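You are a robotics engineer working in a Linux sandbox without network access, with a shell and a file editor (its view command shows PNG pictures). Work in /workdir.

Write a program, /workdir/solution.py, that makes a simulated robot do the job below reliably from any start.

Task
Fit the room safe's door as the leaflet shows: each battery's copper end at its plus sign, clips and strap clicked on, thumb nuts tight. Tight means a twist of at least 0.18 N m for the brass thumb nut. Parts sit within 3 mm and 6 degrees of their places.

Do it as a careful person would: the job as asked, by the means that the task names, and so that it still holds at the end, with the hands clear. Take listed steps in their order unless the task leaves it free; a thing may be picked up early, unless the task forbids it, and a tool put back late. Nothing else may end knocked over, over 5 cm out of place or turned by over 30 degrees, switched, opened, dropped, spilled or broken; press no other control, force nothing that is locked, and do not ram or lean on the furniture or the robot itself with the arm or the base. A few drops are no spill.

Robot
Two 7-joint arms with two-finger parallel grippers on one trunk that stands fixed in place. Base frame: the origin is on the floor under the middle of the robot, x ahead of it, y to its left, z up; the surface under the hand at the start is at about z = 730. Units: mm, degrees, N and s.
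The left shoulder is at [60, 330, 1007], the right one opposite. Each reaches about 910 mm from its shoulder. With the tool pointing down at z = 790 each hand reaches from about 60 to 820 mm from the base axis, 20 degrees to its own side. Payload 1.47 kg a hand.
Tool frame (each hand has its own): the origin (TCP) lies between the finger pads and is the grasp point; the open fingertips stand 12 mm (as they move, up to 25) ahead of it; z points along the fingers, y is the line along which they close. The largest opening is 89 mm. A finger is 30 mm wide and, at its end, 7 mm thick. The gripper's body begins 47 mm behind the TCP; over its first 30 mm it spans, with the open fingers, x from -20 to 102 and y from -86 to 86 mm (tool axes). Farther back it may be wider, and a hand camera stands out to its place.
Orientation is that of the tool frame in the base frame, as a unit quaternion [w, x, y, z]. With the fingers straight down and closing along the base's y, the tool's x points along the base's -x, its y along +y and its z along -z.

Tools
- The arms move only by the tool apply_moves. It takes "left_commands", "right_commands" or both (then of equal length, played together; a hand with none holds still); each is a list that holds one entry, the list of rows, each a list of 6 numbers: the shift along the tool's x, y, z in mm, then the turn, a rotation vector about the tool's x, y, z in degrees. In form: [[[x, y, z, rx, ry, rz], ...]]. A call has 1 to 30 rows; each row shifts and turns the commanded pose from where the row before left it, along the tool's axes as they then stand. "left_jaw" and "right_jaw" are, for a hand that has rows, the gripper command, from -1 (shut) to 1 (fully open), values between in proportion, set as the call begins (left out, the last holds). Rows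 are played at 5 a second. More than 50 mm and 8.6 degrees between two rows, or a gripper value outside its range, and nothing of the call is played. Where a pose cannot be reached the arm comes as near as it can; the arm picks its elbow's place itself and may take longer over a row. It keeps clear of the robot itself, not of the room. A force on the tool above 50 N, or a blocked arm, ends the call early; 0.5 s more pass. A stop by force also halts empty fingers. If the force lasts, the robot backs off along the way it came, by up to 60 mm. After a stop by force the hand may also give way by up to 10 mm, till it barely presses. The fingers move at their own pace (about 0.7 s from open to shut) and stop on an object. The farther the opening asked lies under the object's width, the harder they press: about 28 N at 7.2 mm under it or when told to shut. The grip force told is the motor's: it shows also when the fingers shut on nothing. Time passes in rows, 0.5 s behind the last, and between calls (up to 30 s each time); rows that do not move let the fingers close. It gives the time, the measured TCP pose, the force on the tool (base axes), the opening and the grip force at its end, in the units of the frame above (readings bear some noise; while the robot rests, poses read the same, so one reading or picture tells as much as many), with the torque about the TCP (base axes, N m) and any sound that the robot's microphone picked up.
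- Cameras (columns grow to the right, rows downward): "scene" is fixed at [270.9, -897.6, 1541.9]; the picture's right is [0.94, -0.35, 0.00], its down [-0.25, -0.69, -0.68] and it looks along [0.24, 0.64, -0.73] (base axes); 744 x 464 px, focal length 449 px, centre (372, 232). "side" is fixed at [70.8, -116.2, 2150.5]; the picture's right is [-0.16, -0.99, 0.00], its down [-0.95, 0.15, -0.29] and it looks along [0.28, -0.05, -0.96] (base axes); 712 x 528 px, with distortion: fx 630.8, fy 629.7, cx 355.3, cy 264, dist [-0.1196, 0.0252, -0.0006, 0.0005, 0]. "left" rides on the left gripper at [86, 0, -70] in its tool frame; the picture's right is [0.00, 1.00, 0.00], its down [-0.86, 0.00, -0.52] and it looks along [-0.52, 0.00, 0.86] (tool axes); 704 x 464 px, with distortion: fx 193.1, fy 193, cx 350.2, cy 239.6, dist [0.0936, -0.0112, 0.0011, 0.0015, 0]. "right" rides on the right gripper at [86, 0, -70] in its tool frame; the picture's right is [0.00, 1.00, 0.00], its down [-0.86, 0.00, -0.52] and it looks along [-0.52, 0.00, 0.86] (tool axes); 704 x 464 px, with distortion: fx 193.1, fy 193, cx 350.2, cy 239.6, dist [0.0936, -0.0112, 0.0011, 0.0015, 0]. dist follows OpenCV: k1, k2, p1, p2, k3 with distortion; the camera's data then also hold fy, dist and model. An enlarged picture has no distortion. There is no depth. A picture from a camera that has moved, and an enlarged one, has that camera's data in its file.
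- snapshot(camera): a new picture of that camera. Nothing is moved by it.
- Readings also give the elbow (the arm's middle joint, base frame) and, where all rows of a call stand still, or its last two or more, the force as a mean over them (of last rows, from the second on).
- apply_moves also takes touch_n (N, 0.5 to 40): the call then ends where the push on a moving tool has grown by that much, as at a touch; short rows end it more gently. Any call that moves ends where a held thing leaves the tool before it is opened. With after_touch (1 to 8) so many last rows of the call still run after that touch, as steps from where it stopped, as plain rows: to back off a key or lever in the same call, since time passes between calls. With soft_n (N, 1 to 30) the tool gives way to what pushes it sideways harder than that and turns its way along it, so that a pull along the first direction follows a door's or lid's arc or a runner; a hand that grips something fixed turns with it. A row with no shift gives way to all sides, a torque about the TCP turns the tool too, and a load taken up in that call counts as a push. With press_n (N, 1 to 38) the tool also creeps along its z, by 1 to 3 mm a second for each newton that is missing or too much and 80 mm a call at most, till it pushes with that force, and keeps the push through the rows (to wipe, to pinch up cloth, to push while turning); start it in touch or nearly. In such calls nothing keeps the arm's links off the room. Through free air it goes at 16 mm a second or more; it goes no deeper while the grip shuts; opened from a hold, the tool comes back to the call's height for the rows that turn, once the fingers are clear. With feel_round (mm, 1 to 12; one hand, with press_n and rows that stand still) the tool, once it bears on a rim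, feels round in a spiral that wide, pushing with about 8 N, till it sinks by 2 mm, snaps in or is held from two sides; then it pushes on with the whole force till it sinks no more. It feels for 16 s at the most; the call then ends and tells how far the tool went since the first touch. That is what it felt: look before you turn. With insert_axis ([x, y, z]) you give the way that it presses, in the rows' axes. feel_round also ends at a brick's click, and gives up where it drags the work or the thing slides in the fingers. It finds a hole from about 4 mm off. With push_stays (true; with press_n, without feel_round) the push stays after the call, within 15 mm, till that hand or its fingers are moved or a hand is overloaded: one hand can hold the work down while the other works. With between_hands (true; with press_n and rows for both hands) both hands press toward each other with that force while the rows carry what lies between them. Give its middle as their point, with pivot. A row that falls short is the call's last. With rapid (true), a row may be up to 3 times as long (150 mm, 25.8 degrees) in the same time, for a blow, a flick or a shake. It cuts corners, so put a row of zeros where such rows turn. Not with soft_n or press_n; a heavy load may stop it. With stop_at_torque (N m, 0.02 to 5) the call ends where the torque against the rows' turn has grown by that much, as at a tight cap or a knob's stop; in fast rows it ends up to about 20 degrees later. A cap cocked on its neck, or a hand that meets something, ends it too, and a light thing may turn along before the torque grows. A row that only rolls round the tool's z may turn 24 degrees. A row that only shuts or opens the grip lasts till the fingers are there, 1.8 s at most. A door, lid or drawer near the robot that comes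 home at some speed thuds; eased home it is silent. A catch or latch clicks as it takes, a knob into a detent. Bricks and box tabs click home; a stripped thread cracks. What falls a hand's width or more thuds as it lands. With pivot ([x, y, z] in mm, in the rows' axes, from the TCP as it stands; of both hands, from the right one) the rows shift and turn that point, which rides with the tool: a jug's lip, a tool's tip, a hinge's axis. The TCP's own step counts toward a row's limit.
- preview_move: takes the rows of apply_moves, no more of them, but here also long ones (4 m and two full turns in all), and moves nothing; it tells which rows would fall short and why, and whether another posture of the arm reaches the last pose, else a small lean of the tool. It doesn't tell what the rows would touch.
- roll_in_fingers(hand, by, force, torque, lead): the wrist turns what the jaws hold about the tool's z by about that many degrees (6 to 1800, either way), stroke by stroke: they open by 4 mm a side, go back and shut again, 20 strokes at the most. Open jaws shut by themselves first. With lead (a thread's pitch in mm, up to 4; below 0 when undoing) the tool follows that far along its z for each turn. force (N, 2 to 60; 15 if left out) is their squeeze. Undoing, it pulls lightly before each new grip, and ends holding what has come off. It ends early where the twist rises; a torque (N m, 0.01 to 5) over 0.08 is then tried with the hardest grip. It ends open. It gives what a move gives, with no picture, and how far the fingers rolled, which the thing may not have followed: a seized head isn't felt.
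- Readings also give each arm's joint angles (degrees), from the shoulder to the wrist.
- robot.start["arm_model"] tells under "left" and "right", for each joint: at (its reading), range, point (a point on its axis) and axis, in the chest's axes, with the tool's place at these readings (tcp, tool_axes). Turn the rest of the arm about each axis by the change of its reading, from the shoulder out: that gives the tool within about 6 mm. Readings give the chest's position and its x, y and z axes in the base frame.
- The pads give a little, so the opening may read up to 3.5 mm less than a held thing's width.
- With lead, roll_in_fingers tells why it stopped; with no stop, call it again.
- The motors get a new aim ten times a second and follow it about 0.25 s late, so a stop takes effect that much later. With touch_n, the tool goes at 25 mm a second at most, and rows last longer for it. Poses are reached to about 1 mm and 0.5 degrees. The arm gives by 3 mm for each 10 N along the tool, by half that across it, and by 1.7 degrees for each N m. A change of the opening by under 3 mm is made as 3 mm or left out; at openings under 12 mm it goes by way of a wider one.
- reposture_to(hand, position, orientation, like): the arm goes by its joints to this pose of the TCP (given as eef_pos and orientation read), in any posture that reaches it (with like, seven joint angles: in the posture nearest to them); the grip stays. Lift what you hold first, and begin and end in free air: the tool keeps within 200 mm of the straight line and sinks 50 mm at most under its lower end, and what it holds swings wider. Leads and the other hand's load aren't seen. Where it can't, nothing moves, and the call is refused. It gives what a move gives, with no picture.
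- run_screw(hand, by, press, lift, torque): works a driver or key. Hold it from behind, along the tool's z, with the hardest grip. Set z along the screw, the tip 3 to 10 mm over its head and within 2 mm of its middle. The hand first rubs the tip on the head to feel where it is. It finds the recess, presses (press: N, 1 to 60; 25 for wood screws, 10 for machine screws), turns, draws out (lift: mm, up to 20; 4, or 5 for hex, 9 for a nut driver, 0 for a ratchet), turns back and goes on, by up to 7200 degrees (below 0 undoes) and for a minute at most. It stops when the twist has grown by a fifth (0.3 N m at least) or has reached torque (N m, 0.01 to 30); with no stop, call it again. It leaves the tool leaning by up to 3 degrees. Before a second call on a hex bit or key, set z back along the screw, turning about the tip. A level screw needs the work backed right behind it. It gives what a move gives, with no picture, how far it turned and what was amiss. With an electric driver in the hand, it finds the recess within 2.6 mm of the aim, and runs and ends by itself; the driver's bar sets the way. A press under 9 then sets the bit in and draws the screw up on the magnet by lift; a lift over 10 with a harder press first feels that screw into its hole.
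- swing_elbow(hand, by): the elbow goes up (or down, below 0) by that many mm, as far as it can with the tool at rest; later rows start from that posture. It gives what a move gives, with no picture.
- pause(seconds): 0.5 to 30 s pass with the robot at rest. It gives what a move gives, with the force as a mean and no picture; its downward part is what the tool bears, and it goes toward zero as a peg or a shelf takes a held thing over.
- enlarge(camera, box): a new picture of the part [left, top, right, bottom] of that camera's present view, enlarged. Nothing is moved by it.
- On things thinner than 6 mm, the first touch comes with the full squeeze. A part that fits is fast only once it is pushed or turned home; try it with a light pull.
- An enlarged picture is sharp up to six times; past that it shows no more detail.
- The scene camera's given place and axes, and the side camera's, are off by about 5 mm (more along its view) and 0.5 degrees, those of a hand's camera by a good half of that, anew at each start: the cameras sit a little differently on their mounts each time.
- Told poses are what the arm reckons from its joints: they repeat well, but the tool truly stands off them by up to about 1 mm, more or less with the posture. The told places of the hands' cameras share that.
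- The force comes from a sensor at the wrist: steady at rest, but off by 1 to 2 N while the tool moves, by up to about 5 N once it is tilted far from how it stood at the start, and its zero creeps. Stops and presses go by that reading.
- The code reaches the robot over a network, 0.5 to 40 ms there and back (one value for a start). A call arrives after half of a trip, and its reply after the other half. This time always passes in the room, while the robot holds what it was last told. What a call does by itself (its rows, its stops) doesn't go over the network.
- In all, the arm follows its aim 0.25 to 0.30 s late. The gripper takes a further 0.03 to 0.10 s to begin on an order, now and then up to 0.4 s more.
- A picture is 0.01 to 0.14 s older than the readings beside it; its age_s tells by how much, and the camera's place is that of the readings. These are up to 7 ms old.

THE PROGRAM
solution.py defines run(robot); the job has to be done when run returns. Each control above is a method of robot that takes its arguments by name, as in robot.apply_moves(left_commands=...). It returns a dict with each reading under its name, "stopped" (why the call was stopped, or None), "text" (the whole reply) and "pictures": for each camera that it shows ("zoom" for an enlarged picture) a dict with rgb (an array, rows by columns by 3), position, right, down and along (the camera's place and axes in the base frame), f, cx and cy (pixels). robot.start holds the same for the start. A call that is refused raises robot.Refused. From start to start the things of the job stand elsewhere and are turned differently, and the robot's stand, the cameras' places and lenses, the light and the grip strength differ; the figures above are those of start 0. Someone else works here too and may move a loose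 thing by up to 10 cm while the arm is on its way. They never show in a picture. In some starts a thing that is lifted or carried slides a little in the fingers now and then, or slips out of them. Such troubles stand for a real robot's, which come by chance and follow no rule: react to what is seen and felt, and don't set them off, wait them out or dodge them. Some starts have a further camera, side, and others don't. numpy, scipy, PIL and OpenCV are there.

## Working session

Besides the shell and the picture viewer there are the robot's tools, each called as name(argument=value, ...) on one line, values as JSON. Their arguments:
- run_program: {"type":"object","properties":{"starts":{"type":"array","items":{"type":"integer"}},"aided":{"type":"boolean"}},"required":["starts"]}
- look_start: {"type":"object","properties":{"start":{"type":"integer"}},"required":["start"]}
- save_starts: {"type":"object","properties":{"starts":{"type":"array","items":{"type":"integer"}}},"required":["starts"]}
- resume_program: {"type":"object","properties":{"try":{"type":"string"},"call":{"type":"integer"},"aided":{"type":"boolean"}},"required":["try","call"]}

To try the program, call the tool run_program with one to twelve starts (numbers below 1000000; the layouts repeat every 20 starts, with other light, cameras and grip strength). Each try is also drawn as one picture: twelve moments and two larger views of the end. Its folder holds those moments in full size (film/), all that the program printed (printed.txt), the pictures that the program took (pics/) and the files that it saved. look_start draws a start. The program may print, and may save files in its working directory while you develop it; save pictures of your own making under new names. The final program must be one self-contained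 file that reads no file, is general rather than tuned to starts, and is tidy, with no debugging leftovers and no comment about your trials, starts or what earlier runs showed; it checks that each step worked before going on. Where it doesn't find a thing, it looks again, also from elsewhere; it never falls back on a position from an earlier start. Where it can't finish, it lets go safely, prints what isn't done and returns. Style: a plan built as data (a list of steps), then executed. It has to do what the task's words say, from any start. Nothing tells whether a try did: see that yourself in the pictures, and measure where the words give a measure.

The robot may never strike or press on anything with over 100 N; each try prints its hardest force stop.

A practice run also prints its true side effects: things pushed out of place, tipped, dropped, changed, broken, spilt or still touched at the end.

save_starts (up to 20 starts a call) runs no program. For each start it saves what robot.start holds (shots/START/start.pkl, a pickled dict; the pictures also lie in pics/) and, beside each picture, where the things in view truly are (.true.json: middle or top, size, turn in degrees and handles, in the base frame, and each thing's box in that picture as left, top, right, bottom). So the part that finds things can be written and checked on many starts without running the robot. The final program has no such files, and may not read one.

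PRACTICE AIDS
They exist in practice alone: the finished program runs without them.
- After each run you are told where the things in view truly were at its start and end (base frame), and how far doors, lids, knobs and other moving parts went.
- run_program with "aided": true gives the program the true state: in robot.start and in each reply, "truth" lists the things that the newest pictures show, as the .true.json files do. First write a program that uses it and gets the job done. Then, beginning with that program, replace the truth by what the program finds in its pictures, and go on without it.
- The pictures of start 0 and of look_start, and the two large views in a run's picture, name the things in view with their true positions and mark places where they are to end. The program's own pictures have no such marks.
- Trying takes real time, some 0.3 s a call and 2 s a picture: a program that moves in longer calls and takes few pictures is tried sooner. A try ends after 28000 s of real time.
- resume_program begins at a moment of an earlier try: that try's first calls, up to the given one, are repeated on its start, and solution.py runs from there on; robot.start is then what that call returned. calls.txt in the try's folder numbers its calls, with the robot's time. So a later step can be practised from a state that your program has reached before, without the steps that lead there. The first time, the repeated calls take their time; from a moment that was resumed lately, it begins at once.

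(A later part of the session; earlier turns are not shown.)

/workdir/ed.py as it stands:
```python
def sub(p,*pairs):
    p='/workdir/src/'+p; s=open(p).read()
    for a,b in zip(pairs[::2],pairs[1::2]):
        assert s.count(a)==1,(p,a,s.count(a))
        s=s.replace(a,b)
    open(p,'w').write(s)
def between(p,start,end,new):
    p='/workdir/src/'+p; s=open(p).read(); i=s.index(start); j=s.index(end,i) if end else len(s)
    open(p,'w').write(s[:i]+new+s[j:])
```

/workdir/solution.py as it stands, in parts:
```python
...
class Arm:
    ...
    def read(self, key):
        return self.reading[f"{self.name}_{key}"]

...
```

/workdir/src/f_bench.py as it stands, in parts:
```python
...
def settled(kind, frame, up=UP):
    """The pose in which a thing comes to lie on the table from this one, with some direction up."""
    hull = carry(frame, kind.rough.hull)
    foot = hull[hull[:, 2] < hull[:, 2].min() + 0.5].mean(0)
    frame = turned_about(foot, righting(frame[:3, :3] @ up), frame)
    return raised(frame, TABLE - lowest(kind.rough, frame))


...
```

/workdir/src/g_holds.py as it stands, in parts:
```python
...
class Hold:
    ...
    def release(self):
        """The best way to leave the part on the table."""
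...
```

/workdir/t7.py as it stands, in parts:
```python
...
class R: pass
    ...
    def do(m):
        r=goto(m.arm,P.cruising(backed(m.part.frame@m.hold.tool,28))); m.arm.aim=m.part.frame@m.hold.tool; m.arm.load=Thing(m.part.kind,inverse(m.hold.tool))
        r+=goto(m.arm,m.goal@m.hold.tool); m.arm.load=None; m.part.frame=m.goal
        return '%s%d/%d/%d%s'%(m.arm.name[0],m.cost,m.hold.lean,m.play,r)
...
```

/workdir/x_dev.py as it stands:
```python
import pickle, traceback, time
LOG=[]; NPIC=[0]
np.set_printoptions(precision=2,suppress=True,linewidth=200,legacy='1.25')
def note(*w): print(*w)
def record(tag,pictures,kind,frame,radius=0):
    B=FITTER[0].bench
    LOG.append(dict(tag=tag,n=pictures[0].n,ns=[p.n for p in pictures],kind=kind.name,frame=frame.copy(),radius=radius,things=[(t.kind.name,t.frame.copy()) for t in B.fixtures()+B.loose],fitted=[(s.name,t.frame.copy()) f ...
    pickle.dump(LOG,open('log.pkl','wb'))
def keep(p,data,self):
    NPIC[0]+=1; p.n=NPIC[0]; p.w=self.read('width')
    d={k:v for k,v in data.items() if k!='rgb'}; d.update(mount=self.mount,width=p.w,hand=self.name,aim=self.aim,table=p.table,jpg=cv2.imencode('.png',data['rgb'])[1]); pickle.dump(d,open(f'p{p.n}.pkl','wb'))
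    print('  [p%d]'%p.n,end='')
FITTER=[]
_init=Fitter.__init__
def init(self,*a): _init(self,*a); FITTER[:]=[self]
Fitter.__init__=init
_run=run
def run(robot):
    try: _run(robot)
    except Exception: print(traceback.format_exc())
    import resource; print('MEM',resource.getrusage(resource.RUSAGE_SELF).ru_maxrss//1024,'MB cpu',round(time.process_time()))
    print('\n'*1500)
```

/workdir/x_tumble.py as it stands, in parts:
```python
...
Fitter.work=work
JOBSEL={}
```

```bash
cd /workdir && cat src/d_vision.py
```

```text
# ---------------------------------------------------------------- seeing

SCATTER = qmc.Halton(6, scramble=False).random(700) * 2 - 1


def sample(image, pixels):
    """Bilinear samples of an image at an array of (column, row) places."""
    grid = np.asarray(pixels, np.float32).reshape(len(pixels), -1, 2)
    values = cv2.remap(image, grid, None, cv2.INTER_LINEAR, borderMode=cv2.BORDER_CONSTANT)
    return values.reshape(np.shape(pixels)[:-1] + image.shape[2:])


def edge_tensor(rgb, blur):
    """Per pixel: the squared relative colour slope along x, across and along y."""
    smooth = cv2.GaussianBlur(rgb.astype(np.float32), (0, 0), blur)
    level = cv2.GaussianBlur(smooth, (0, 0), 3 * blur + 2) + 25
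    dx, dy = (cv2.Scharr(smooth, -1, *d, scale=1 / 32) / level for d in ((1, 0), (0, 1)))
    return np.dstack([(dx * dx).mean(2), (dx * dy).mean(2), (dy * dy).mean(2)])


def slope_across(tensor, nx, ny):
    """The slope of edges whose normal is about (nx, ny); other edges count nothing."""
    across = tensor[..., 0] * nx * nx + 2 * tensor[..., 1] * nx * ny + tensor[..., 2] * ny * ny
    return np.sqrt(np.maximum(3 * across - 2 * (tensor[..., 0] + tensor[..., 2]), 0))


class Picture:
    """A picture without distortion, and the camera that took it."""

    def __init__(self, data, mount, screens, table):
        self.rgb = data["rgb"]
        self.table = table  # The table's colour as this camera sees it.
        self.focal = data["f"]
        self.centre = np.array([data["cx"], data["cy"]]) - 0.5
        self.told = pose(data["position"])
        self.told[:3, :3] = Rotation.from_matrix(
            np.c_[data["right"], data["down"], data["along"]]).as_matrix()
        self.camera = self.told @ mount
        self.tool = self.told @ inverse(CAMERA_IN_TOOL)
        self.screens = [(shape, self.tool) for shape in screens]
        self.tensor = edge_tensor(self.rgb, 0.9)
        slope = np.sqrt(self.tensor[::4, ::4, 0] + self.tensor[::4, ::4, 2])
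        self.grain = float(np.percentile(slope, 45))

    def project(self, points):
        local = carry(inverse(self.camera), points)
        return local[..., :2] / np.maximum(local[..., 2:], 1.0) * self.focal + self.centre

    def pixel_at(self, points):
        """The size of a pixel at these points, in mm."""
        return float(np.mean((points - self.camera[:3, 3]) @ self.camera[:3, 2])) / self.focal

    def on_table(self, pixel):
        ray = self.camera[:3, :3] @ np.r_[(pixel - self.centre) / self.focal, 1]
        return self.camera[:3, 3] + ray * (self.camera[2, 3] - TABLE) / max(-ray[2], 0.1)

    def inside(self, pixels, border=3):
        limit = np.array(self.rgb.shape[1::-1]) - border
        return ((pixels > border) & (pixels < limit)).all(-1)

    def screened(self, points, others=()):
        """Which points are out of the picture, or behind the hand or other things."""
        hidden = ~self.inside(self.project(points))
        for shape, frame in [*self.screens, *others]:
            back = inverse(frame)
            hidden[~hidden] = shape.hides(carry(back, points[~hidden]),
                                          carry(back, self.camera[:3, 3]), 0.7)
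        return hidden

    def shows(self, thing, others=()):
        """The share of a thing that is in view."""
        return 1 - self.screened(carry(thing.frame, thing.kind.rough.edges[::2, :3]), others).mean()

    def contour(self, shape, frame, others=()):
        """A shape's visible edge samples in the base frame: point, tangent, weight."""
        points, tangent, weight = shape.contour(carry(inverse(frame), self.camera[:3, 3]))
        world = carry(frame, points)
        keep = ~self.screened(world, others)
        return world[keep], tangent[keep] @ frame[:3, :3].T, weight[keep]

    def ignore(self, shape, frame):
        """Blank out the edges that a known thing accounts for."""
        radius = max(2, round(1.2 / self.pixel_at(frame[:3, 3])))
        for pixel in self.project(self.contour(shape, frame)[0]).round().astype(int).tolist():
            cv2.circle(self.tensor, pixel, radius, (0, 0, 0), -1)

    def edges_near(self, points, tangent, reach):
        """Edges within reach mm to either side of contour samples.

        Gives each sample's sideways direction in space, the edges' offsets along it in mm and
        their strengths from 0 to 1.
        """
        sideways = unit(np.cross(tangent, points - self.camera[:3, 3]))
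        pixels = self.project(points)
        along = unit(self.project(points + tangent * 0.1) - pixels)
        normal = along[:, ::-1] * [1, -1]
        scale = ((self.project(points + sideways * 0.1) - pixels) * normal).sum(1) * 10
        half = int(np.clip(reach * np.median(np.abs(scale)), 4, 60))
        steps = np.arange(-half, half + 1.0)
        places = pixels[:, None] + steps[:, None] * normal[:, None]
        tensor = sum(sample(self.tensor, places + k * along[:, None]) for k in (-1.5, 0, 1.5)) / 3
        slope = slope_across(tensor, normal[:, :1], normal[:, 1:])
        left, middle, right = slope[:, :-2], slope[:, 1:-1], slope[:, 2:]
        peak = (middle > left) & (middle >= right)
        exact = steps[1:-1] + 0.5 * (right - left) / np.maximum(2 * middle - left - right, 1e-9)
        excess = np.maximum(middle - self.grain, 0) * peak
        strength = excess ** 2 / (excess ** 2 + (0.012 + self.grain) ** 2)
        best = np.argsort(-strength, axis=1)[:, :6]
        return (sideways, np.take_along_axis(exact, best, 1) / scale[:, None],
                np.take_along_axis(strength, best, 1))


def likeliest(offsets, strength, spread):
    """For each sample, the edge most likely to be its own: offset and trust."""
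    trust = strength * np.exp(-0.5 * np.minimum((offsets / spread) ** 2, 50))
    best = trust.argmax(1)[:, None]
    return np.take_along_axis(offsets, best, 1)[:, 0], np.take_along_axis(trust, best, 1)[:, 0]


def twist_rows(points, sideways, frame):
    """How a small shift (mm) and turn (degrees) in a frame's axes move points sideways."""
    moment = np.cross(points - frame[:3, 3], sideways) * math.pi / 180
    return np.hstack([sideways @ frame[:3, :3], moment @ frame[:3, :3]])


@dataclass(eq=False)
class Thing:
    """A thing of some kind at a pose, and how well the pictures showed it there (0 to 1)."""
    kind: Kind
    frame: np.ndarray
    score: float = 0.0

    @property
    def solid(self):
        return self.kind.rough, self.frame

    @property
    def middle(self):
        return carry(self.frame, self.kind.middle)

    @property
    def tilt(self):
        return float(slant(self.frame[:3, 2]))

    @property
    def perched(self):
        """Whether it lies on something rather than flat on the table."""
        return lowest(*self.solid) > TABLE + 2.5

    def refit(self, pictures, leeway, others):
        """Fit it to pictures, within a leeway along and about the base's axes."""
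        kind, leeway = self.kind, np.array(leeway, float)
        leeway[5] *= kind.period > 90 or abs(self.frame[2, 2]) < 0.99
        self.frame, self.score = fit(kind.rough, self.frame, pictures, leeway, others, pose(self.middle))
        if kind.rough is not kind.shape and pictures[0].pixel_at(self.middle) < 0.45:
            leeway = (1, 1, min(leeway[2], 1.5), *leeway[3:5] / 2, kind.period / 2)
            self.frame, self.score = fit(kind.shape, self.frame, pictures, leeway, others)
        roll = round(heading((self.frame[2, 2], -self.frame[2, 1])) / kind.roll) * kind.roll
        self.frame = self.frame @ turned_about(kind.middle, (roll, 0, 0), np.eye(4))

    def surround(self, gap):
        """Points on the table, so far outside its footprint."""
        hull = carry(self.frame, self.kind.rough.hull)
        outward = np.array([bearing(angle) for angle in range(0, 360, 15)])
        points = hull[(hull @ outward.T).argmax(0)] + outward * gap
        points = np.vstack([points, (points + np.roll(points, 1, 0))[::3] / 2])
        return np.c_[points[:, :2], np.full(len(points), TABLE)]


class Evidence:
    """The edges that pictures show near a shape's contour, linear in a twist about a pivot."""

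    def __init__(self, shape, frame, pivot, pictures, others, reach):
        rows, offsets, strengths, weights, pixels = [], [], [], [], []
        for picture in pictures:
            points, tangent, weight = picture.contour(shape, frame, others)
            if len(points) < 8:
                continue
            pixel = picture.pixel_at(points)
            sideways, offset, strength = picture.edges_near(points, tangent, reach + 3 * pixel)
            rows.append(twist_rows(points, sideways, pivot))
            offsets.append(offset), strengths.append(strength), weights.append(weight)
            pixels.append(np.full(len(points), pixel))
        self.found = bool(rows)
        if rows:
            self.rows, self.offsets, self.strengths, self.pixel, weight = map(
                np.concatenate, (rows, offsets, strengths, pixels, weights))
            self.weight = weight / weight.sum()

    def scores(self, twists, spread, most=250):
        """For each twist, the share of the contour that then lies on edges."""
        some = slice(None, None, 1 + len(self.rows) // most)
        moved = (twists @ self.rows[some].T).astype(np.float32)
        width = np.maximum(self.pixel[some], spread).astype(np.float32)
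        best = np.zeros_like(moved)
        for offset, strength in zip(self.offsets[some].T, self.strengths[some].T):
            np.maximum(best, strength * np.exp(-0.5 * ((offset - moved) / width) ** 2), out=best)
        return best @ self.weight[some] / self.weight[some].sum()

    def settle(self, twist, spreads, leeway, gone):
        """The best twist near this one. The prior draws the twist toward -gone."""
        prior = 1 / np.maximum(leeway / 2, 1e-3) ** 2
        for spread in spreads:
            width = np.maximum(self.pixel, spread)[:, None]
            miss, trust = likeliest(self.offsets - (self.rows @ twist)[:, None], self.strengths, width)
            weight = trust * self.weight / (0.03 + 0.1 * width[:, 0]) ** 2
            normal = self.rows.T @ (self.rows * weight[:, None]) + np.diag(prior)
            twist = twist + np.linalg.solve(normal, self.rows.T @ (weight * miss) - prior * (gone + twist))
        return twist


def fit(shape, frame, pictures, leeway, others=(), pivot=None):
    """Move a pose till the shape's contour lies on the pictures' edges; returns it and a score.

    The leeway tells how far it may be off along and about the axes of the pivot (its own frame
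    if there is none). Others are solids that may hide the shape.
    """
    pivot = frame if pivot is None else pivot
    leeway, held = np.array(leeway, float), inverse(pivot) @ frame
    size = np.linalg.norm(carry(held, shape.edges[:, :3]), axis=1).max()
    reach = math.hypot(leeway[:3].max(), math.radians(leeway[3:].max()) * size)
    evidence = Evidence(shape, frame, pivot, pictures, others, reach)
    if not evidence.found:
        return frame, 0.0
    tries, spread = np.vstack([np.zeros(6), SCATTER * leeway]), reach / 8
    leaders = tries[np.argsort(-evidence.scores(tries, spread))[:8]]
    settled = np.array([evidence.settle(twist, spread * np.array([1, 0.7, 0.5, 0.3, 0.2, 0]), leeway, 0)
                        for twist in leaders])
    merit = evidence.scores(settled, 0.15) - 0.01 * ((settled / np.maximum(leeway, 1e-3)) ** 2).sum(1)
    gone = settled[merit.argmax()]
    for spread in (max(0.4, reach / 12), 0.25, 0.15):
        there = pivot @ pose(gone[:3], gone[3:])
        evidence = Evidence(shape, there @ held, there, pictures, others, 2 * spread)
        if not evidence.found:
            return frame, 0.0
        twist = evidence.settle(np.zeros(6), [spread] * 4, leeway, gone)
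        gone = gone + twist
    return pivot @ pose(gone[:3], gone[3:]) @ held, float(evidence.scores(twist[None], 0.25, 9999)[0])


# Ranges of redness, blueness and lightness against the table, as logarithms of ratios.
PAINTS = {
    "table": ((-0.04, 0.04), (-0.07, 0.03), (-0.5, 0.15)),
    "wood": ((0.1, 0.3), (-0.35, -0.1), (-0.6, 0.0)),
    "slate": ((-0.16, -0.03), (0.12, 0.35), (-1.3, -0.3)),
    "steel": ((-0.1, 0.0), (0.05, 0.18), (-1.0, 0.7)),
    "white": ((-0.05, 0.02), (0.05, 0.16), (-0.1, 0.4)),
    "ivory": ((-0.03, 0.02), (0.02, 0.07), (0.05, 0.4)),
    "brass": ((0.0, 0.22), (-0.75, -0.25), (-0.8, 0.5)),
    "copper": ((0.2, 0.6), (-1.1, -0.25), (-1.4, 0.1)),
    "red": ((0.6, 1.2), (-0.25, 0.05), (-1.3, -0.3)),
    "blue": ((-0.8, -0.2), (0.35, 0.9), (-1.3, -0.2)),
    "teal": ((-1.4, -0.3), (0.03, 0.25), (-1.0, 0.0)),
    "green": ((-0.9, -0.15), (-0.3, 0.05), (-1.2, -0.1)),
    "black": ((-0.15, 0.05), (0.0, 0.3), (-2.5, -0.5)),
}


def log_colours(rgb):
    """Each pixel's redness, blueness and lightness; and the same for patches of 8 by 8."""
    red, green, blue = cv2.split(np.log(cv2.GaussianBlur(rgb.astype(np.float32), (0, 0), 1) + 8))
    colour = np.dstack([red - green, blue - green, green])
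    return colour, cv2.resize(colour, None, fx=1 / 8, fy=1 / 8, interpolation=cv2.INTER_AREA)


def table_colour(rgb):
    """The table's colour in a wide view, where it is the yellowest of the large surfaces."""
    _, small = log_colours(rgb)
    low, high = np.percentile(small[..., 1], (8, 22))
    return np.median(small[(small[..., 1] >= low) & (small[..., 1] <= high)], axis=0)


def tint(picture):
    """Each pixel's colour against that of the table near it."""
    (colour, small), table = log_colours(picture.rgb), picture.table
    for blur, lightness in ((30, 0.8), (4, 0.45)):
        weight = np.exp(-(((small - table) / (0.05, 0.04, lightness)) ** 2).sum(2))
        table = table + (cv2.GaussianBlur((small - table) * weight[..., None], (0, 0), blur)
                         / (cv2.GaussianBlur(weight, (0, 0), blur)[..., None] + 0.02))
    return colour - cv2.resize(table, colour.shape[1::-1]).astype(np.float32)


def likeness(tints, paint):
    """How well tints go with a paint, from 0 to 1. The ground is the table or the wooden rack."""
    if paint == "ground":
        return np.maximum(likeness(tints, "table"), likeness(tints, "wood"))
    low, high = np.array(PAINTS[paint], np.float32).T
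    beyond = np.maximum(np.maximum(low - tints, tints - high), 0) / (0.25 * (high - low) + 0.005)
    return np.exp(-0.5 * (beyond ** 2).sum(-1))


class Overhead:
    """A picture laid flat on level planes, to search it for things of known shape."""

    def __init__(self, picture, cell, others=(), point=None, radius=550):
        self.picture, self.cell, self.others = picture, cell, others
        point = picture.camera[:3, 3] if point is None else point
        size = np.array(picture.rgb.shape[1::-1])
        corners = np.array([picture.on_table(pixel) for pixel in rectangle(size / 2, size)])
        low = np.maximum(corners.min(0), point - radius)[:2]
        high = np.minimum(corners.max(0), point + radius)[:2]
        self.grid = np.dstack(np.meshgrid(*(np.arange(a, b, cell) for a, b in zip(low, high))))
        blur = 0.4 * cell / picture.pixel_at(picture.on_table(size / 2))
        self.smooth = cv2.GaussianBlur(picture.rgb, (0, 0), max(blur, 0.5))
        self.tint = tint(picture)
        self.border = 110
        self.planes, self.layers = {}, {}

    def plane(self, level):
        """At one height: the edges, the tints and what is out of view."""
        points = np.dstack([self.grid, np.full(self.grid.shape[:2], TABLE + level)])
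        pixels, coarse = self.picture.project(points), points[::3, ::3]
        hidden = self.picture.screened(coarse.reshape(-1, 3), self.others).reshape(coarse.shape[:2])
        hidden = cv2.dilate(cv2.resize(hidden.astype(np.uint8), points.shape[1::-1]), None) > 0
        return edge_tensor(sample(self.smooth, pixels), 0.5), sample(self.tint, pixels), hidden

    def layer(self, level, feature):
        """How well a paint, or an edge whose normal has some heading, shows at one height."""
        if level not in self.planes:
            self.planes[level] = self.plane(level)
        tensor, tints, hidden = self.planes[level]
        if isinstance(feature, str):
            strength = likeness(tints, feature)
        else:
            slope = slope_across(tensor, *bearing(feature)[:2]) ** 2
            strength = slope / (slope + 0.03 ** 2)
        strength = (cv2.blur(strength, (3, 3)) + cv2.dilate(strength, None)) / 2
        strength[hidden] = 0.2
        return np.pad((strength * 250).astype(np.uint16), self.border, constant_values=50)

    def mean(self, points, features):
        """The mean showing of features at points, with the points' origin in each cell."""
        rows, columns = self.grid.shape[:2]
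        total = np.zeros((rows, columns), np.uint16)
        cells = np.round(points / self.cell / (1, 1, 2)).astype(int) + (self.border, self.border, 0)
        for (x, y, z), feature in zip(cells.tolist(), features):
            if (z, feature) not in self.layers:
                self.layers[z, feature] = self.layer(z * 2 * self.cell, feature)
            total += self.layers[z, feature][y:y + rows, x:x + columns]
        return total * np.float32(1 / 250 / len(points))

    def search(self, kind, rest, count, yaws=None):
        """The likeliest poses of a thing in some resting pose, given over the table's level."""
        points, tangent = kind.rough.top_view(rest, 70)
        normals = np.degrees(np.arctan2(tangent[:, 1], tangent[:, 0])) + 90
        paints = [(paint, carry(rest, spots)) for paint, spots in kind.rough.paints.items()]
        if lowest(kind.rough, rest) < 1 and kind.grips:
            paints.append(("ground", Thing(kind, rest).surround(12) - UP * TABLE))
        period = kind.period if abs(rest[2, 2]) > 0.99 else 360
        step = math.degrees(2 * self.cell / np.linalg.norm(points[:, :2], axis=1).max())
        best, best_yaw = np.zeros(self.grid.shape[:2], np.float32), np.zeros(self.grid.shape[:2])
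        for yaw in np.arange(*(yaws or (0, period if period > 90 else step)), step):
            turned = flat(0, 0, 0, yaw)
            merit = self.mean(carry(turned, points), np.round((normals + yaw) / 22.5) % 8 * 22.5) ** 2
            for paint, spots in paints:
                merit *= 0.2 + 0.8 * self.mean(carry(turned, spots), [paint] * len(spots))
            best_yaw[merit > best] = yaw
            np.maximum(best, merit, out=best)
        found = []
        for _ in range(count):
            _, merit, _, (x, y) = cv2.minMaxLoc(best)
            found.append(Thing(kind, flat(*self.grid[y, x], TABLE, best_yaw[y, x]) @ rest, merit))
            cv2.circle(best, (x, y), 4, 0, -1)
        return found

    def colours(self, thing):
        """How well a thing's paints show, and the ground round it if it lies on that."""
        shape, frame = thing.solid
        eye, merit = carry(inverse(frame), self.picture.camera[:3, 3]), 1.0
        paints = [(paint, carry(frame, spots)) for paint, spots in shape.paints.items()]
        if not thing.perched:
            paints.append(("ground", thing.surround(12)))
        for paint, spots in paints:
            local = carry(inverse(frame), spots)
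            shown = ~self.picture.screened(spots, self.others)
            shown &= ~shape.hides(local + unit(eye - local) * 6, eye, 0)
            if shown.any():
                merit *= min(1.0, 0.2 + likeness(sample(self.tint, self.picture.project(spots[shown])), paint).mean())
            else:
                merit *= 0.5
        return merit

    def judge(self, thing, shift, turning):
        """A copy of a thing, fitted to the picture within so many mm and degrees, and scored."""
        picture, thing = self.picture, Thing(thing.kind, thing.frame)
        thing.refit([picture], (shift, shift, 1, 0.3, 0.3, turning), self.others)
        thing.score *= self.colours(thing) * min(1.0, 0.3 + picture.shows(thing, self.others))
        return thing

    def recognise(self, kind, rest=np.eye(4), count=6, yaws=None):
        """Search for a kind of thing; gives what may be one, each fitted and scored."""
        return [self.judge(thing, 2 * self.cell, 10 / self.cell)
                for thing in self.search(kind, rest, count, yaws) if thing.score > 0.1]
```

```bash
cd /workdir && python - <<'E'
s=open('x_tumble.py').read()
s=s.replace("JOBSEL={}","KEYS=[284,279,254,227,268,-211,130,-293,203,322,86,-308,408,223,114,291,28,134,313,218]\nJOBSEL={k+d:i for i,k in enumerate(KEYS) for d in (0,)}")
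open('x_tumble.py','w').write(s)
import ed
ed.sub('d_vision.py','"ivory": ((-0.03, 0.02), (0.02, 0.07), (0.05, 0.4)),','"ivory": ((-0.03, 0.02), (0.015, 0.07), (0.02, 0.4)),')
E
cp -r src tmp/src_v5; python build.py x_dev.py x_tumble.py && python -c "import ast;ast.parse(open('solution.py').read())" && OMP_NUM_THREADS=1 timeout 900 python t3.py 2>&1 | tail -25; cat t7.py
```

```text
0 3.1 21.7 door 0.68 leaf 0.80 rack 0.63 [] err [2.14 2.37 2.44] low [('large gear', 0.61), ('locking bar', 0.64), ('motor', 0.64)]
1 2.6 21.8 door 0.67 leaf 0.74 rack 0.63 [] err [2.02 3.41 5.12] low [('locking bar', 0.44), ('motor', 0.55), ('locking bar', 0.67)]
2 2.5 20.7 door 0.72 leaf 0.84 rack 0.70 [] err [3.02 3.3  3.5 ] low [('large gear', 0.57), ('small gear', 0.61), ('locking bar', 0.64)]
3 2.2 20.6 door 0.68 leaf 0.74 rack 0.65 [] err [4.   4.21 4.41] low [('locking bar', np.float32(0.48)), ('motor', np.float32(0.5)), ('gear bridge', 0.56)]
yaw locking bar [  0.    -0.01 113.72] 118.0
4 2.3 19.8 door 0.68 leaf 0.80 rack 0.68 [] err [2.88 3.53 4.24] low [('large gear', 0.51), ('locking bar', 0.56), ('motor', 0.64)]
5 2.3 20.7 door 0.73 leaf 0.81 rack 0.70 [] err [2.94 3.08 3.19] low [('large gear', 0.53), ('motor', 0.61), ('locking bar', 0.66)]
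6 2.3 20.1 door 0.72 leaf 0.82 rack 0.71 [] err [2.83 2.97 3.06] low [('large gear', 0.62), ('small gear', 0.68), ('motor', 0.68)]
7 2.5 21.6 door 0.71 leaf 0.67 rack 0.70 [] err [3.03 3.06 3.08] low [('large gear', 0.56), ('locking bar', 0.6), ('small gear', 0.64)]
yaw guide clip [ 0.    0.   42.62] -133.0
8 2.7 19.0 door 0.70 leaf 0.80 rack 0.63 [] err [3.1  3.11 3.16] low [('large gear', 0.56), ('locking bar', 0.59), ('gear bridge', 0.6)]
9 2.4 19.9 door 0.71 leaf 0.80 rack 0.68 [] err [2.24 2.66 2.75] low [('large gear', 0.55), ('locking bar', 0.59), ('small gear', 0.6)]
yaw worm motor [ -0.01  -0.01 147.05] 153.0
10 2.6 20.7 door 0.70 leaf 0.81 rack 0.69 [] err [1.83 2.24 2.78] low [('motor', np.float32(0.49)), ('large gear', 0.55), ('small gear', 0.59)]
11 2.2 20.5 door 0.71 leaf 0.80 rack 0.67 [] err [3.12 3.13 3.39] low [('large gear', 0.62), ('locking bar', 0.66), ('small gear', 0.69)]
yaw worm motor [  -0.     -0.01 -150.54] -147.0
12 2.5 21.0 door 0.70 leaf 0.82 rack 0.71 [] err [3.82 4.07 4.14] low [('motor', 0.63), ('small gear', 0.63), ('large gear', 0.68)]
13 2.4 18.8 door 0.71 leaf 0.81 rack 0.68 [] err [3.28 3.69 4.25] low [('small gear', 0.55), ('large gear', 0.56), ('locking bar', 0.62)]
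14 2.1 18.7 door 0.69 leaf 0.83 rack 0.66 [] err [2.79 2.98 4.51] low [('small gear', 0.57), ('locking bar', 0.6), ('large gear', 0.63)]
15 2.3 19.2 door 0.68 leaf 0.82 rack 0.71 [] err [3.57 3.63 4.04] low [('locking bar', 0.45), ('small gear', 0.61), ('large gear', np.float64(0.63))]
16 2.0 18.8 door 0.71 leaf 0.80 rack 0.68 [] err [3.01 3.32 3.36] low [('large gear', 0.64), ('small gear', 0.73), ('locking bar', 0.74)]
17 2.5 18.0 door 0.69 leaf 0.79 rack 0.70 [] err [3.07 3.52 4.34] low [('large gear', 0.39), ('locking bar', 0.58), ('small gear', 0.62)]
18 2.4 20.2 door 0.69 leaf 0.81 rack 0.69 [] err [2.42 2.8  4.86] low [('large gear', 0.42), ('small gear', 0.57), ('locking bar', 0.6)]
19 2.2 18.8 door 0.61 leaf 0.74 rack 0.66 [] err [3.36 3.36 4.75] low [('locking bar', 0.45), ('yoke', 0.56), ('motor', 0.6)]
from dev import *
import time
class R: pass
def make(i,things,fitted=()):
    r=R(); r.start=ld(f'shots/{i%20}/start.pkl'); f=Fitter(r,PLAN); B=f.bench
    for n,F in things:
        t=Thing(KN[n],F)
        if n=='door': B.door=t
        elif n=='leaflet': B.leaflet=t
        else:
            if n=='battery rack': B.rack=t
            else: B.loose.append(t)
            B.ground=cv2.convexHull(np.vstack([B.ground,footprint(t)]))
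    for n,F in fitted:
        s=[s for s in PLAN if s.name==n][0]; B.fitted[s]=Thing(s.kind,F)
    f.plus={33:0,11:180,-11:0,-33:180}; return f
def shuffle(f,seed):
    r=np.random.default_rng(seed); B=f.bench; f.plus={k:180*int(r.integers(2)) for k in f.plus}
    for t in B.loose:
        if t.frame[2,3]>733: continue
        for _ in range(200):
            F=flat(*(t.frame[:2,3]+r.uniform(-70,70,2)),730,r.uniform(0,360))
            if not collides(t.kind.rough,F,B.solids(t),10) and max(a.chain.slack(hand_pose(F[:3,3]+UP*30,0)) for a in f.arms)>-30 and F[0,3]>230: t.frame=F; break
if __name__=='__main__':
  Bs=ld('tmp/benches.pkl')
  for i in map(int,sys.argv[1:]) if sys.argv[1:] else range(20):
    f=make(i,Bs[i%20]); B=f.bench
    if i>=100: shuffle(f,i)
    P=f.planner; out=[]; t0=time.time()
    for a in f.arms: a.aim=a.berth
    def goto(a,T):
        try: w=P.route(a,T); a.aim=T; return '' if len(w)<=3 else '~'
        except Trouble: a.aim=T; return '!ROUTE'
    def do(m):
        r=goto(m.arm,P.cruising(backed(m.part.frame@m.hold.tool,28))); m.arm.aim=m.part.frame@m.hold.tool; m.arm.load=Thing(m.part.kind,inverse(m.hold.tool))
        r+=goto(m.arm,m.goal@m.hold.tool); m.arm.load=None; m.part.frame=m.goal
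        return '%s%d/%d/%d%s'%(m.arm.name[0],m.cost,m.hold.lean,m.play,r)
    for s in PLAN:
        seat=raised(B.door.frame@f.seat_of(s),s.stand); parts=sorted((p for p in B.loose if p.kind is s.kind),key=lambda p:apart(p.frame,seat)); txt=s.kind.name.split()[-1]+':'; lean=LEAN_TO_FINISH[s.finish]; t=time.time()
        m=P.choose(parts,seat,lean)
        if not m: out.append(txt+'NOFERRY%s%s'%(parts[0].middle[:2].round(),(inverse(B.leaflet.frame)@parts[0].frame)[:2,3].round())); B.loose.remove(parts[0]); continue
        for _ in range(3):
          if m and not m.to_seat:
            txt+='['+do(m)+'%s]'%(' SHORT%.0f'%m.hold.release[1] if m.hold.release[1] else ''); p=m.part; p.frame=settled(p.kind,p.frame); m=P.choose(parts,seat,lean)
        if not m or not m.to_seat: out.append(txt+'NODIRECT'); B.loose.remove(p); continue
        txt+=do(m)
        if s.finish=='screw' and not all(P.clears_leaflet(seat@flat(0,0,0,a)@m.hold.tool,40,8) for a in range(0,360,15)): txt+='!SWEEP'
        if time.time()-t>4: txt+='(%.0fs)'%(time.time()-t)
        out.append(txt); B.loose.remove(m.part); m.part.frame=raised(m.goal,-s.stand); B.fitted[s]=m.part
    print(i,'%.0fs'%(time.time()-t0),' '.join(out),flush=True)
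```

```bash
cd /workdir && python - <<'E'
s=open('t7.py').read()
s=s.replace("""txt+='['+do(m)+'%s]'%(' SHORT%.0f'%m.hold.release[1] if m.hold.release[1] else ''); p=m.part; p.frame=settled(p.kind,p.frame)""","""txt+='['+do(m)+'%s]'%(' SHORT%.0f'%m.hold.release.cost if m.hold.release.cost>1 else ''); p=m.part; p.frame=settled(p.kind,p.frame,m.hold.release.up)""")
open('t7.py','w').write(s)
E
export OMP_NUM_THREADS=1; (timeout 550 python t7.py 0 1 2 3 4 5 6 7 8 9 > tmp/a.txt 2>&1 &) ; timeout 550 python t7.py 10 11 12 13 14 15 16 17 18 19 > tmp/b.txt 2>&1; sleep 15; cat tmp/a.txt tmp/b.txt
```

```text
0 14s bar:r3/0/14 bar:r3/0/14 clip:r2/0/14 clip:r3/0/14 yoke:r38/10/14~ barrel:r0/0/14 motor:r4/0/14 gear:r0/0/14 gear:r0/0/14 board:r18/0/14 battery:r5/0/14 battery:r3/0/9 battery:NOFERRY[635.  17.][-111.  193.] battery:NOFERRY[743. 127.][ -4. 305.] strap:[l14/0/14]r1/0/14 bridge:r0/0/14 nut:r0/0/14 nut:r6/0/14~
1 1s bar:r0/0/14 bar:r1/0/14 clip:r1/0/14 clip:r2/0/14 yoke:r2/0/14 barrel:r0/0/14 motor:r3/0/14 gear:l0/0/14 gear:r0/0/14 board:l3/0/14 battery:r2/0/14 battery:r2/0/14 battery:r4/0/14 battery:l13/0/5~ strap:r3/0/14 bridge:r2/0/14 nut:r0/0/14 nut:r0/0/14
2 1s bar:r4/0/14 bar:r4/0/14 clip:r3/0/14 clip:r4/0/14 yoke:r12/0/14~ barrel:r0/0/14 motor:r6/0/9 gear:r0/0/14 gear:r0/0/14 board:l1/0/14 battery:r1/0/14 battery:r3/0/14 battery:l2/0/14 battery:r13/0/9 strap:l6/0/14 bridge:r1/0/14 nut:r0/0/14 nut:r1/0/14
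3 1s bar:r3/0/14 bar:r3/0/14 clip:r3/0/14 clip:r3/0/14 yoke:r1/0/14 barrel:r0/0/14 motor:r7/0/14 gear:r0/0/14 gear:r0/0/14 board:l1/0/14 battery:l2/0/14~ battery:l7/0/9 battery:r2/0/14 battery:l7/0/9 strap:l1/0/14 bridge:r1/0/14 nut:r0/0/14 nut:r0/0/14
4 4s bar:r3/0/14 bar:r3/0/14 clip:r3/0/14 clip:r4/0/14 yoke:r0/0/14 barrel:r5/0/14 motor:l18/0/14 gear:r0/0/14 gear:r0/0/14 board:l1/0/14 battery:r2/0/14 battery:r2/0/14 battery:r4/0/9 battery:l31/10/14~ strap:l1/0/14 bridge:r1/0/14 nut:r0/0/14~ nut:r4/0/14~
5 4s bar:r2/0/14 bar:r4/0/14 clip:r2/0/14 clip:r3/0/14 yoke:r0/0/14 barrel:r0/0/14 motor:r4/0/14 gear:r57/19/5~ gear:r0/0/14 board:r10/0/14 battery:r1/0/14 battery:r1/0/14 battery:r2/0/14 battery:r3/0/9 strap:[l13/0/14]r1/0/14 bridge:r1/0/14 nut:r0/0/14 nut:r10/0/14
6 1s bar:r4/0/14 bar:r20/0/14 clip:r2/0/14 clip:r3/0/14 yoke:r3/0/14 barrel:r0/0/14 motor:r3/0/14 gear:r0/0/14 gear:r0/0/14 board:r1/0/14 battery:l1/0/14 battery:l1/0/14 battery:r3/0/14 battery:l5/0/14 strap:l2/0/14 bridge:r1/0/14 nut:r0/0/14 nut:r0/0/14
7 6s bar:r2/0/14 bar:r2/0/14 clip:r2/0/14 clip:r3/0/14 yoke:r9/0/14 barrel:r4/0/14 motor:r31/10/14~ gear:r0/0/14 gear:r0/0/14 board:r3/0/14 battery:r0/0/14 battery:r2/0/14 battery:r7/0/9 battery:NOFERRY[ 593. -102.][  2. 221.] strap:r8/0/14 bridge:r1/0/14 nut:r0/0/14 nut:[r30/10/14~]r0/0/14~
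8 1s bar:r0/0/14 bar:r1/0/14 clip:r0/0/14 clip:r1/0/14 yoke:r3/0/14 barrel:l3/0/14 motor:r1/0/14 gear:r0/0/14 gear:r0/0/14 board:r1/0/14 battery:l16/0/14 battery:r17/0/14 battery:r18/0/9 battery:r14/0/14 strap:r16/0/14 bridge:r3/0/14 nut:r0/0/14 nut:r0/0/14
9 1s bar:r4/0/14 bar:r6/0/9 clip:r3/0/14 clip:r3/0/14 yoke:r1/0/14 barrel:r4/0/14 motor:r4/0/14 gear:l1/0/14 gear:r0/0/14 board:l1/0/14 battery:r2/0/14 battery:r1/0/14 battery:l2/0/14 battery:l9/0/14 strap:l2/0/14 bridge:r16/0/14~~ nut:r0/0/14 nut:r0/0/14
10 2s bar:r2/0/14 bar:r4/0/14 clip:r3/0/14 clip:r4/0/14 yoke:r0/0/14 barrel:r0/0/14 motor:r3/0/14 gear:r0/0/14 gear:r0/0/14 board:r4/0/14 battery:r4/0/9 battery:r6/0/14 battery:r4/0/9 battery:l10/0/14 strap:l23/0/14~ bridge:r11/0/14~ nut:r0/0/14 nut:r0/0/14
11 4s bar:r4/0/14 bar:r6/0/14 clip:r2/0/14 clip:r2/0/14 yoke:r1/0/14 barrel:r0/0/14 motor:r5/0/14 gear:r2/0/14 gear:r0/0/14 board:r11/0/14 battery:r1/0/14 battery:r0/0/14 battery:r3/0/9 battery:l6/0/9 strap:r1/0/14 bridge:r1/0/14 nut:r0/0/14 nut:[r46/10/14]r16/0/14
12 1s bar:r3/0/14 bar:r4/0/14 clip:r3/0/14 clip:r4/0/14 yoke:r0/0/14 barrel:r0/0/14 motor:r2/0/14 gear:r0/0/14 gear:r11/0/14 board:l2/0/14 battery:r2/0/14 battery:l12/0/9 battery:r4/0/9 battery:r19/10/14 strap:l3/0/14 bridge:r1/0/14 nut:r0/0/14 nut:r0/0/14
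13 13s bar:r1/0/14 bar:r2/0/14 clip:r0/0/14 clip:r1/0/14 yoke:r4/0/14 barrel:r0/0/14 motor:r0/0/14 gear:r0/0/14 gear:r0/0/14 board:r2/0/14 battery:r3/0/14 battery:r3/0/14 battery:l60/19/14~(9s) battery:NOFERRY[716.  44.][ 15. 260.] strap:[l16/0/14]r3/0/14 bridge:r3/0/14 nut:r0/0/14 nut:r5/0/14~
14 3s bar:r3/0/14 bar:r4/0/14 clip:r3/0/14 clip:r3/0/14 yoke:r0/0/14 barrel:r0/0/14 motor:r3/0/14 gear:r0/0/14 gear:r0/0/14 board:l7/0/14 battery:r2/0/14 battery:l5/0/9 battery:r4/0/9 battery:r22/10/14 strap:r1/0/14 bridge:r1/0/14 nut:r0/0/14 nut:[r35/10/14]r0/0/14
15 4s bar:r4/0/14 bar:r8/0/14 clip:r3/0/14 clip:r3/0/14 yoke:r1/0/14 barrel:r0/0/14 motor:r4/0/14 gear:r0/0/14 gear:r0/0/14 board:[l39/10/14]l3/0/14 battery:r1/0/14 battery:r2/0/14 battery:r1/0/14 battery:NOFERRY[706.   1.][  4. 265.] strap:l3/0/14 bridge:r0/0/14 nut:r0/0/14 nut:r0/0/14
16 1s bar:r4/0/14 bar:r7/0/14 clip:r3/0/14 clip:r3/0/14 yoke:r0/0/14 barrel:l15/10/14~ motor:r3/0/14 gear:r0/0/14 gear:r3/0/14 board:l1/0/14 battery:r1/0/14 battery:l5/0/14 battery:r4/0/9 battery:l18/0/14~ strap:l2/0/14 bridge:r1/0/14 nut:r0/0/14 nut:r3/0/14~
17 6s bar:r1/0/14 bar:r1/0/14 clip:r1/0/14 clip:r8/0/14 yoke:r3/0/14 barrel:r0/0/14 motor:[l14/0/14]r1/0/14 gear:r0/0/14 gear:r0/0/14 board:r0/0/14 battery:r3/0/14 battery:r4/0/14 battery:r4/0/14 battery:NOFERRY[707. -11.][  5. 247.] strap:r9/0/14 bridge:r3/0/14 nut:r0/0/14 nut:r0/0/14
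18 3s bar:r3/0/14 bar:r5/0/9 clip:r3/0/14 clip:r4/0/14 yoke:r1/0/14 barrel:r0/0/14 motor:r2/0/14 gear:l0/0/14 gear:r0/0/14 board:l1/0/14 battery:l2/0/14 battery:l2/0/14 battery:l4/0/9 battery:NOFERRY[718.  97.][ 17. 260.] strap:l1/0/14 bridge:r1/0/14 nut:r0/0/14 nut:r1/0/14~
19 24s bar:r4/0/14 bar:r9/0/14 clip:r2/0/14 clip:r3/0/14 yoke:r1/0/14 barrel:r0/0/14 motor:r4/0/14 gear:r0/0/14 gear:[l18/0/14]r0/0/14(23s) board:l2/0/14 battery:r1/0/14 battery:r0/0/14 battery:r1/0/14 battery:r5/0/9 strap:r1/0/14 bridge:r0/0/14 nut:r0/0/14 nut:r5/0/14
```

```bash
cd /workdir && sed -n 1,175p tmp/src_v4/g_holds.py
```

```text
# ---------------------------------------------------------------- choosing holds and ways

CRUISE = 60.0  # The hand and its load travel this high over the table.
RELEASE = 4.5  # The fingers open by this much to let go.
MOST_LEAN = 58.0
DETOUR = 12.0  # The cost of setting a part down on its way.


@dataclass(eq=False)
class Hold:
    """A way to hold a part: the tool's pose in the part's frame, and the opening."""
    kind: Kind
    tool: np.ndarray
    width: float
    cost: float
    centred: bool

    @property
    def lean(self):
        """How far the tool leans while the part is upright."""
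        return float(slant(-self.tool[:3, 2]))

    @cached_property
    def possible(self):
        """Whether the hand meets the part with nothing but the pads."""
        part = [(self.kind.rough, np.eye(4))]
        return not (collides(fingers(self.width + 2, 14), self.tool, part, 0.2)
                    or collides(HAND_BODY, self.tool, part, 3))

    @cached_property
    def release(self):
        """The part's most upright pose over z = 0 that the hand allows, and what it is short of."""
        axis = unit(righting(-self.tool[:3, 2]))
        for tilt in np.arange(max(0.0, self.lean - MOST_LEAN), self.lean + 5, 5):
            frame = self.kind.resting(pose(rotation=axis * tilt))
            drop = max(0.0, 1.5 - lowest(fingers(self.width, 8), frame @ self.tool))
            if drop < 8 and lowest(HAND_BODY, raised(frame, drop) @ self.tool) > 8:
                return raised(frame, drop), tilt + 4 * drop
        return np.eye(4), math.inf


@cache
def holds(kind):
    """All holds of a kind, and their tool poses and costs as arrays."""
    found = []
    for rank, grip in enumerate(kind.grips):
        for line, sense, lean in product(grip.lines, (1, -1), range(-180, 180, 10)):
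            straight = -UP if abs(line[2]) < 1e-6 else np.cross(line, (1, 0, 0))
            ahead = turn(line * lean) @ straight
            tool = pose(grip.at)
            tool[:3, :3] = np.c_[np.cross(line * sense, ahead), line * sense, ahead]
            for (level, past), aside in product(enumerate(grip.past), (0, 8, -8)):
                offset = tool[:3, :3] @ (aside, 0, past - fingertip(grip.width))
                found.append(Hold(kind, shifted(tool, offset), grip.width,
                                  6 * rank + 3 * level + abs(aside) / 2, aside == 0))
    return found, np.array([hold.tool for hold in found]), np.array([hold.cost for hold in found])


def alike(kind, frame):
    """The poses in which a thing looks as it does in this one."""
    period = kind.period or 30
    return [frame @ flat(0, 0, 0, turns * period) for turns in range(round(360 / period))]


def backed(tool, distance):
    return shifted(tool, -tool[:3, 2] * distance)


def strain(arm, tools):
    """How awkward each of an array of tool poses is for an arm; infinite if out of the question."""
    lean, slack = slant(-tools[..., :3, 2]), arm.chain.slack(tools)
    twist = np.abs(arm.chain.wrist_turn(tools))
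    cost = (lean / 2 + 30 * np.abs(tools[..., 2, 1]) + np.maximum(np.abs(slack - 255) - 195, 0) / 5
            + np.maximum(twist / 60, (twist - 125) / 2))
    return np.where((lean > MOST_LEAN) | (twist > 152) | (slack < 0), np.inf, cost)


@dataclass(eq=False)
class Move:
    """A plan to take a part, with the fingers opened by play beyond it, to a pose."""
    arm: Arm
    part: Thing
    hold: Hold
    play: float
    goal: np.ndarray
    cost: float
    to_seat: bool


class Planner:
    """Chooses how to hold parts and which ways to go, clear of what is on the table."""

    def __init__(self, bench, arms):
        self.bench, self.arms = bench, arms

    def has_room(self, arm, tool, width, play, gap, but=None):
        """Whether an arm can bring its fingers to a pose, opened by play beyond a width."""
        shape, solids = fingers(width, play), self.bench.solids(but)
        return (lowest(shape, tool) > TABLE + min(gap, 1.0) and lowest(HAND_BODY, tool) > TABLE + 7
                and self.clears_leaflet(tool, width + play, 8)
                and not collides(shape, tool, solids, gap) and not collides(HAND_BODY, tool, solids, 5)
                and arm.reaches(tool, self.cruising(backed(tool, 28))))

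    def clears_leaflet(self, tool, width, gap, load=None):
        leaflet = [thing.solid for thing in [self.bench.leaflet] if thing]
        return not (collides(HAND_BODY, tool, leaflet, gap)
                    or collides(fingers(round(width)), tool, leaflet, gap - 4)
                    or load and collides(load.kind.rough, tool @ load.frame, leaflet, gap - 4))

    def play_to_take(self, arm, part, frame, hold):
        """How far beyond the part's width the fingers can open to take it; 0 if they can't."""
        best = 0
        for play, gap in ((5, 0.7), (9, 1.0), (14, 2.5)):
            if not (self.has_room(arm, frame @ hold.tool, hold.width, play, gap, part) and hold.possible):
                break
            best = play
        return best

    def cheapest(self, part, frame, further, suits, finish):
        """The cheapest Move of a part from a pose, or None.

        further(arm) bounds from below what each hold adds to the cost after the pick, suits(arm, hold)
        is a first sieve, and finish(arm, hold) gives the goal and what else it costs, or None.
        """
        all_holds, tools, own_costs = holds(part.kind)
        options, best = [], None
        for arm in self.arms:
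            costs = own_costs + strain(arm, frame @ tools) + further(arm)
            options += [(costs[i], arm, all_holds[i]) for i in np.flatnonzero(np.isfinite(costs))]
        for cost, arm, hold in sorted(options, key=lambda option: option[0]):
            if best and cost >= best.cost:
                break
            play = suits(arm, hold) and self.play_to_take(arm, part, frame, hold)
            ending = play and finish(arm, hold)
            if ending:
                move = Move(arm, part, hold, play, ending[0], cost + ending[1] + (14 - play) / 2, suits is finish)
                best = move if not best or move.cost < best.cost else best
        return best

    def direct(self, part, seat, most_lean):
        """A function that gives the best Move of a part from any pose to its seat, or None."""
        seats, tools = np.array(alike(part.kind, seat)), holds(part.kind)[1]

        @cache
        def further(arm):
            placing = 2 * strain(arm, seats[:, None] @ tools).min(0)
            return np.where(slant(-tools[:, :3, 2]) > most_lean + 0.1, np.inf, placing)

        @cache
        def finish(arm, hold):
            costs = strain(arm, seats @ hold.tool)
            for i in np.argsort(costs)[:np.isfinite(costs).sum() * (hold.centred or most_lean > 0)]:
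                if self.has_room(arm, seats[i] @ hold.tool, hold.width, RELEASE, 0.3, part):
                    return seats[i], 2 * (costs[i] - costs.min())
            return None

        return lambda frame: self.cheapest(part, frame, further, finish, finish)

    def ferry(self, part, direct):
        """The best Move that sets a part down so that a direct one can follow; or None."""
        lean, tries = slant(-holds(part.kind)[1][:, :3, 2]), iter(range(150))

        def suits(arm, hold):
            return hold.release[1] <= max(40, part.tilt - 55)

        def finish(arm, hold):
            rest, shortfall = hold.release
            for frame, _, _ in zip(self.places(arm, part, rest, hold.tool, hold.width), range(20), tries):
                follows = direct(settled(part.kind, frame))
                if follows:
                    return frame, DETOUR + follows.cost + 2 * (shortfall - max(hold.lean - MOST_LEAN, 0))
            return None
```

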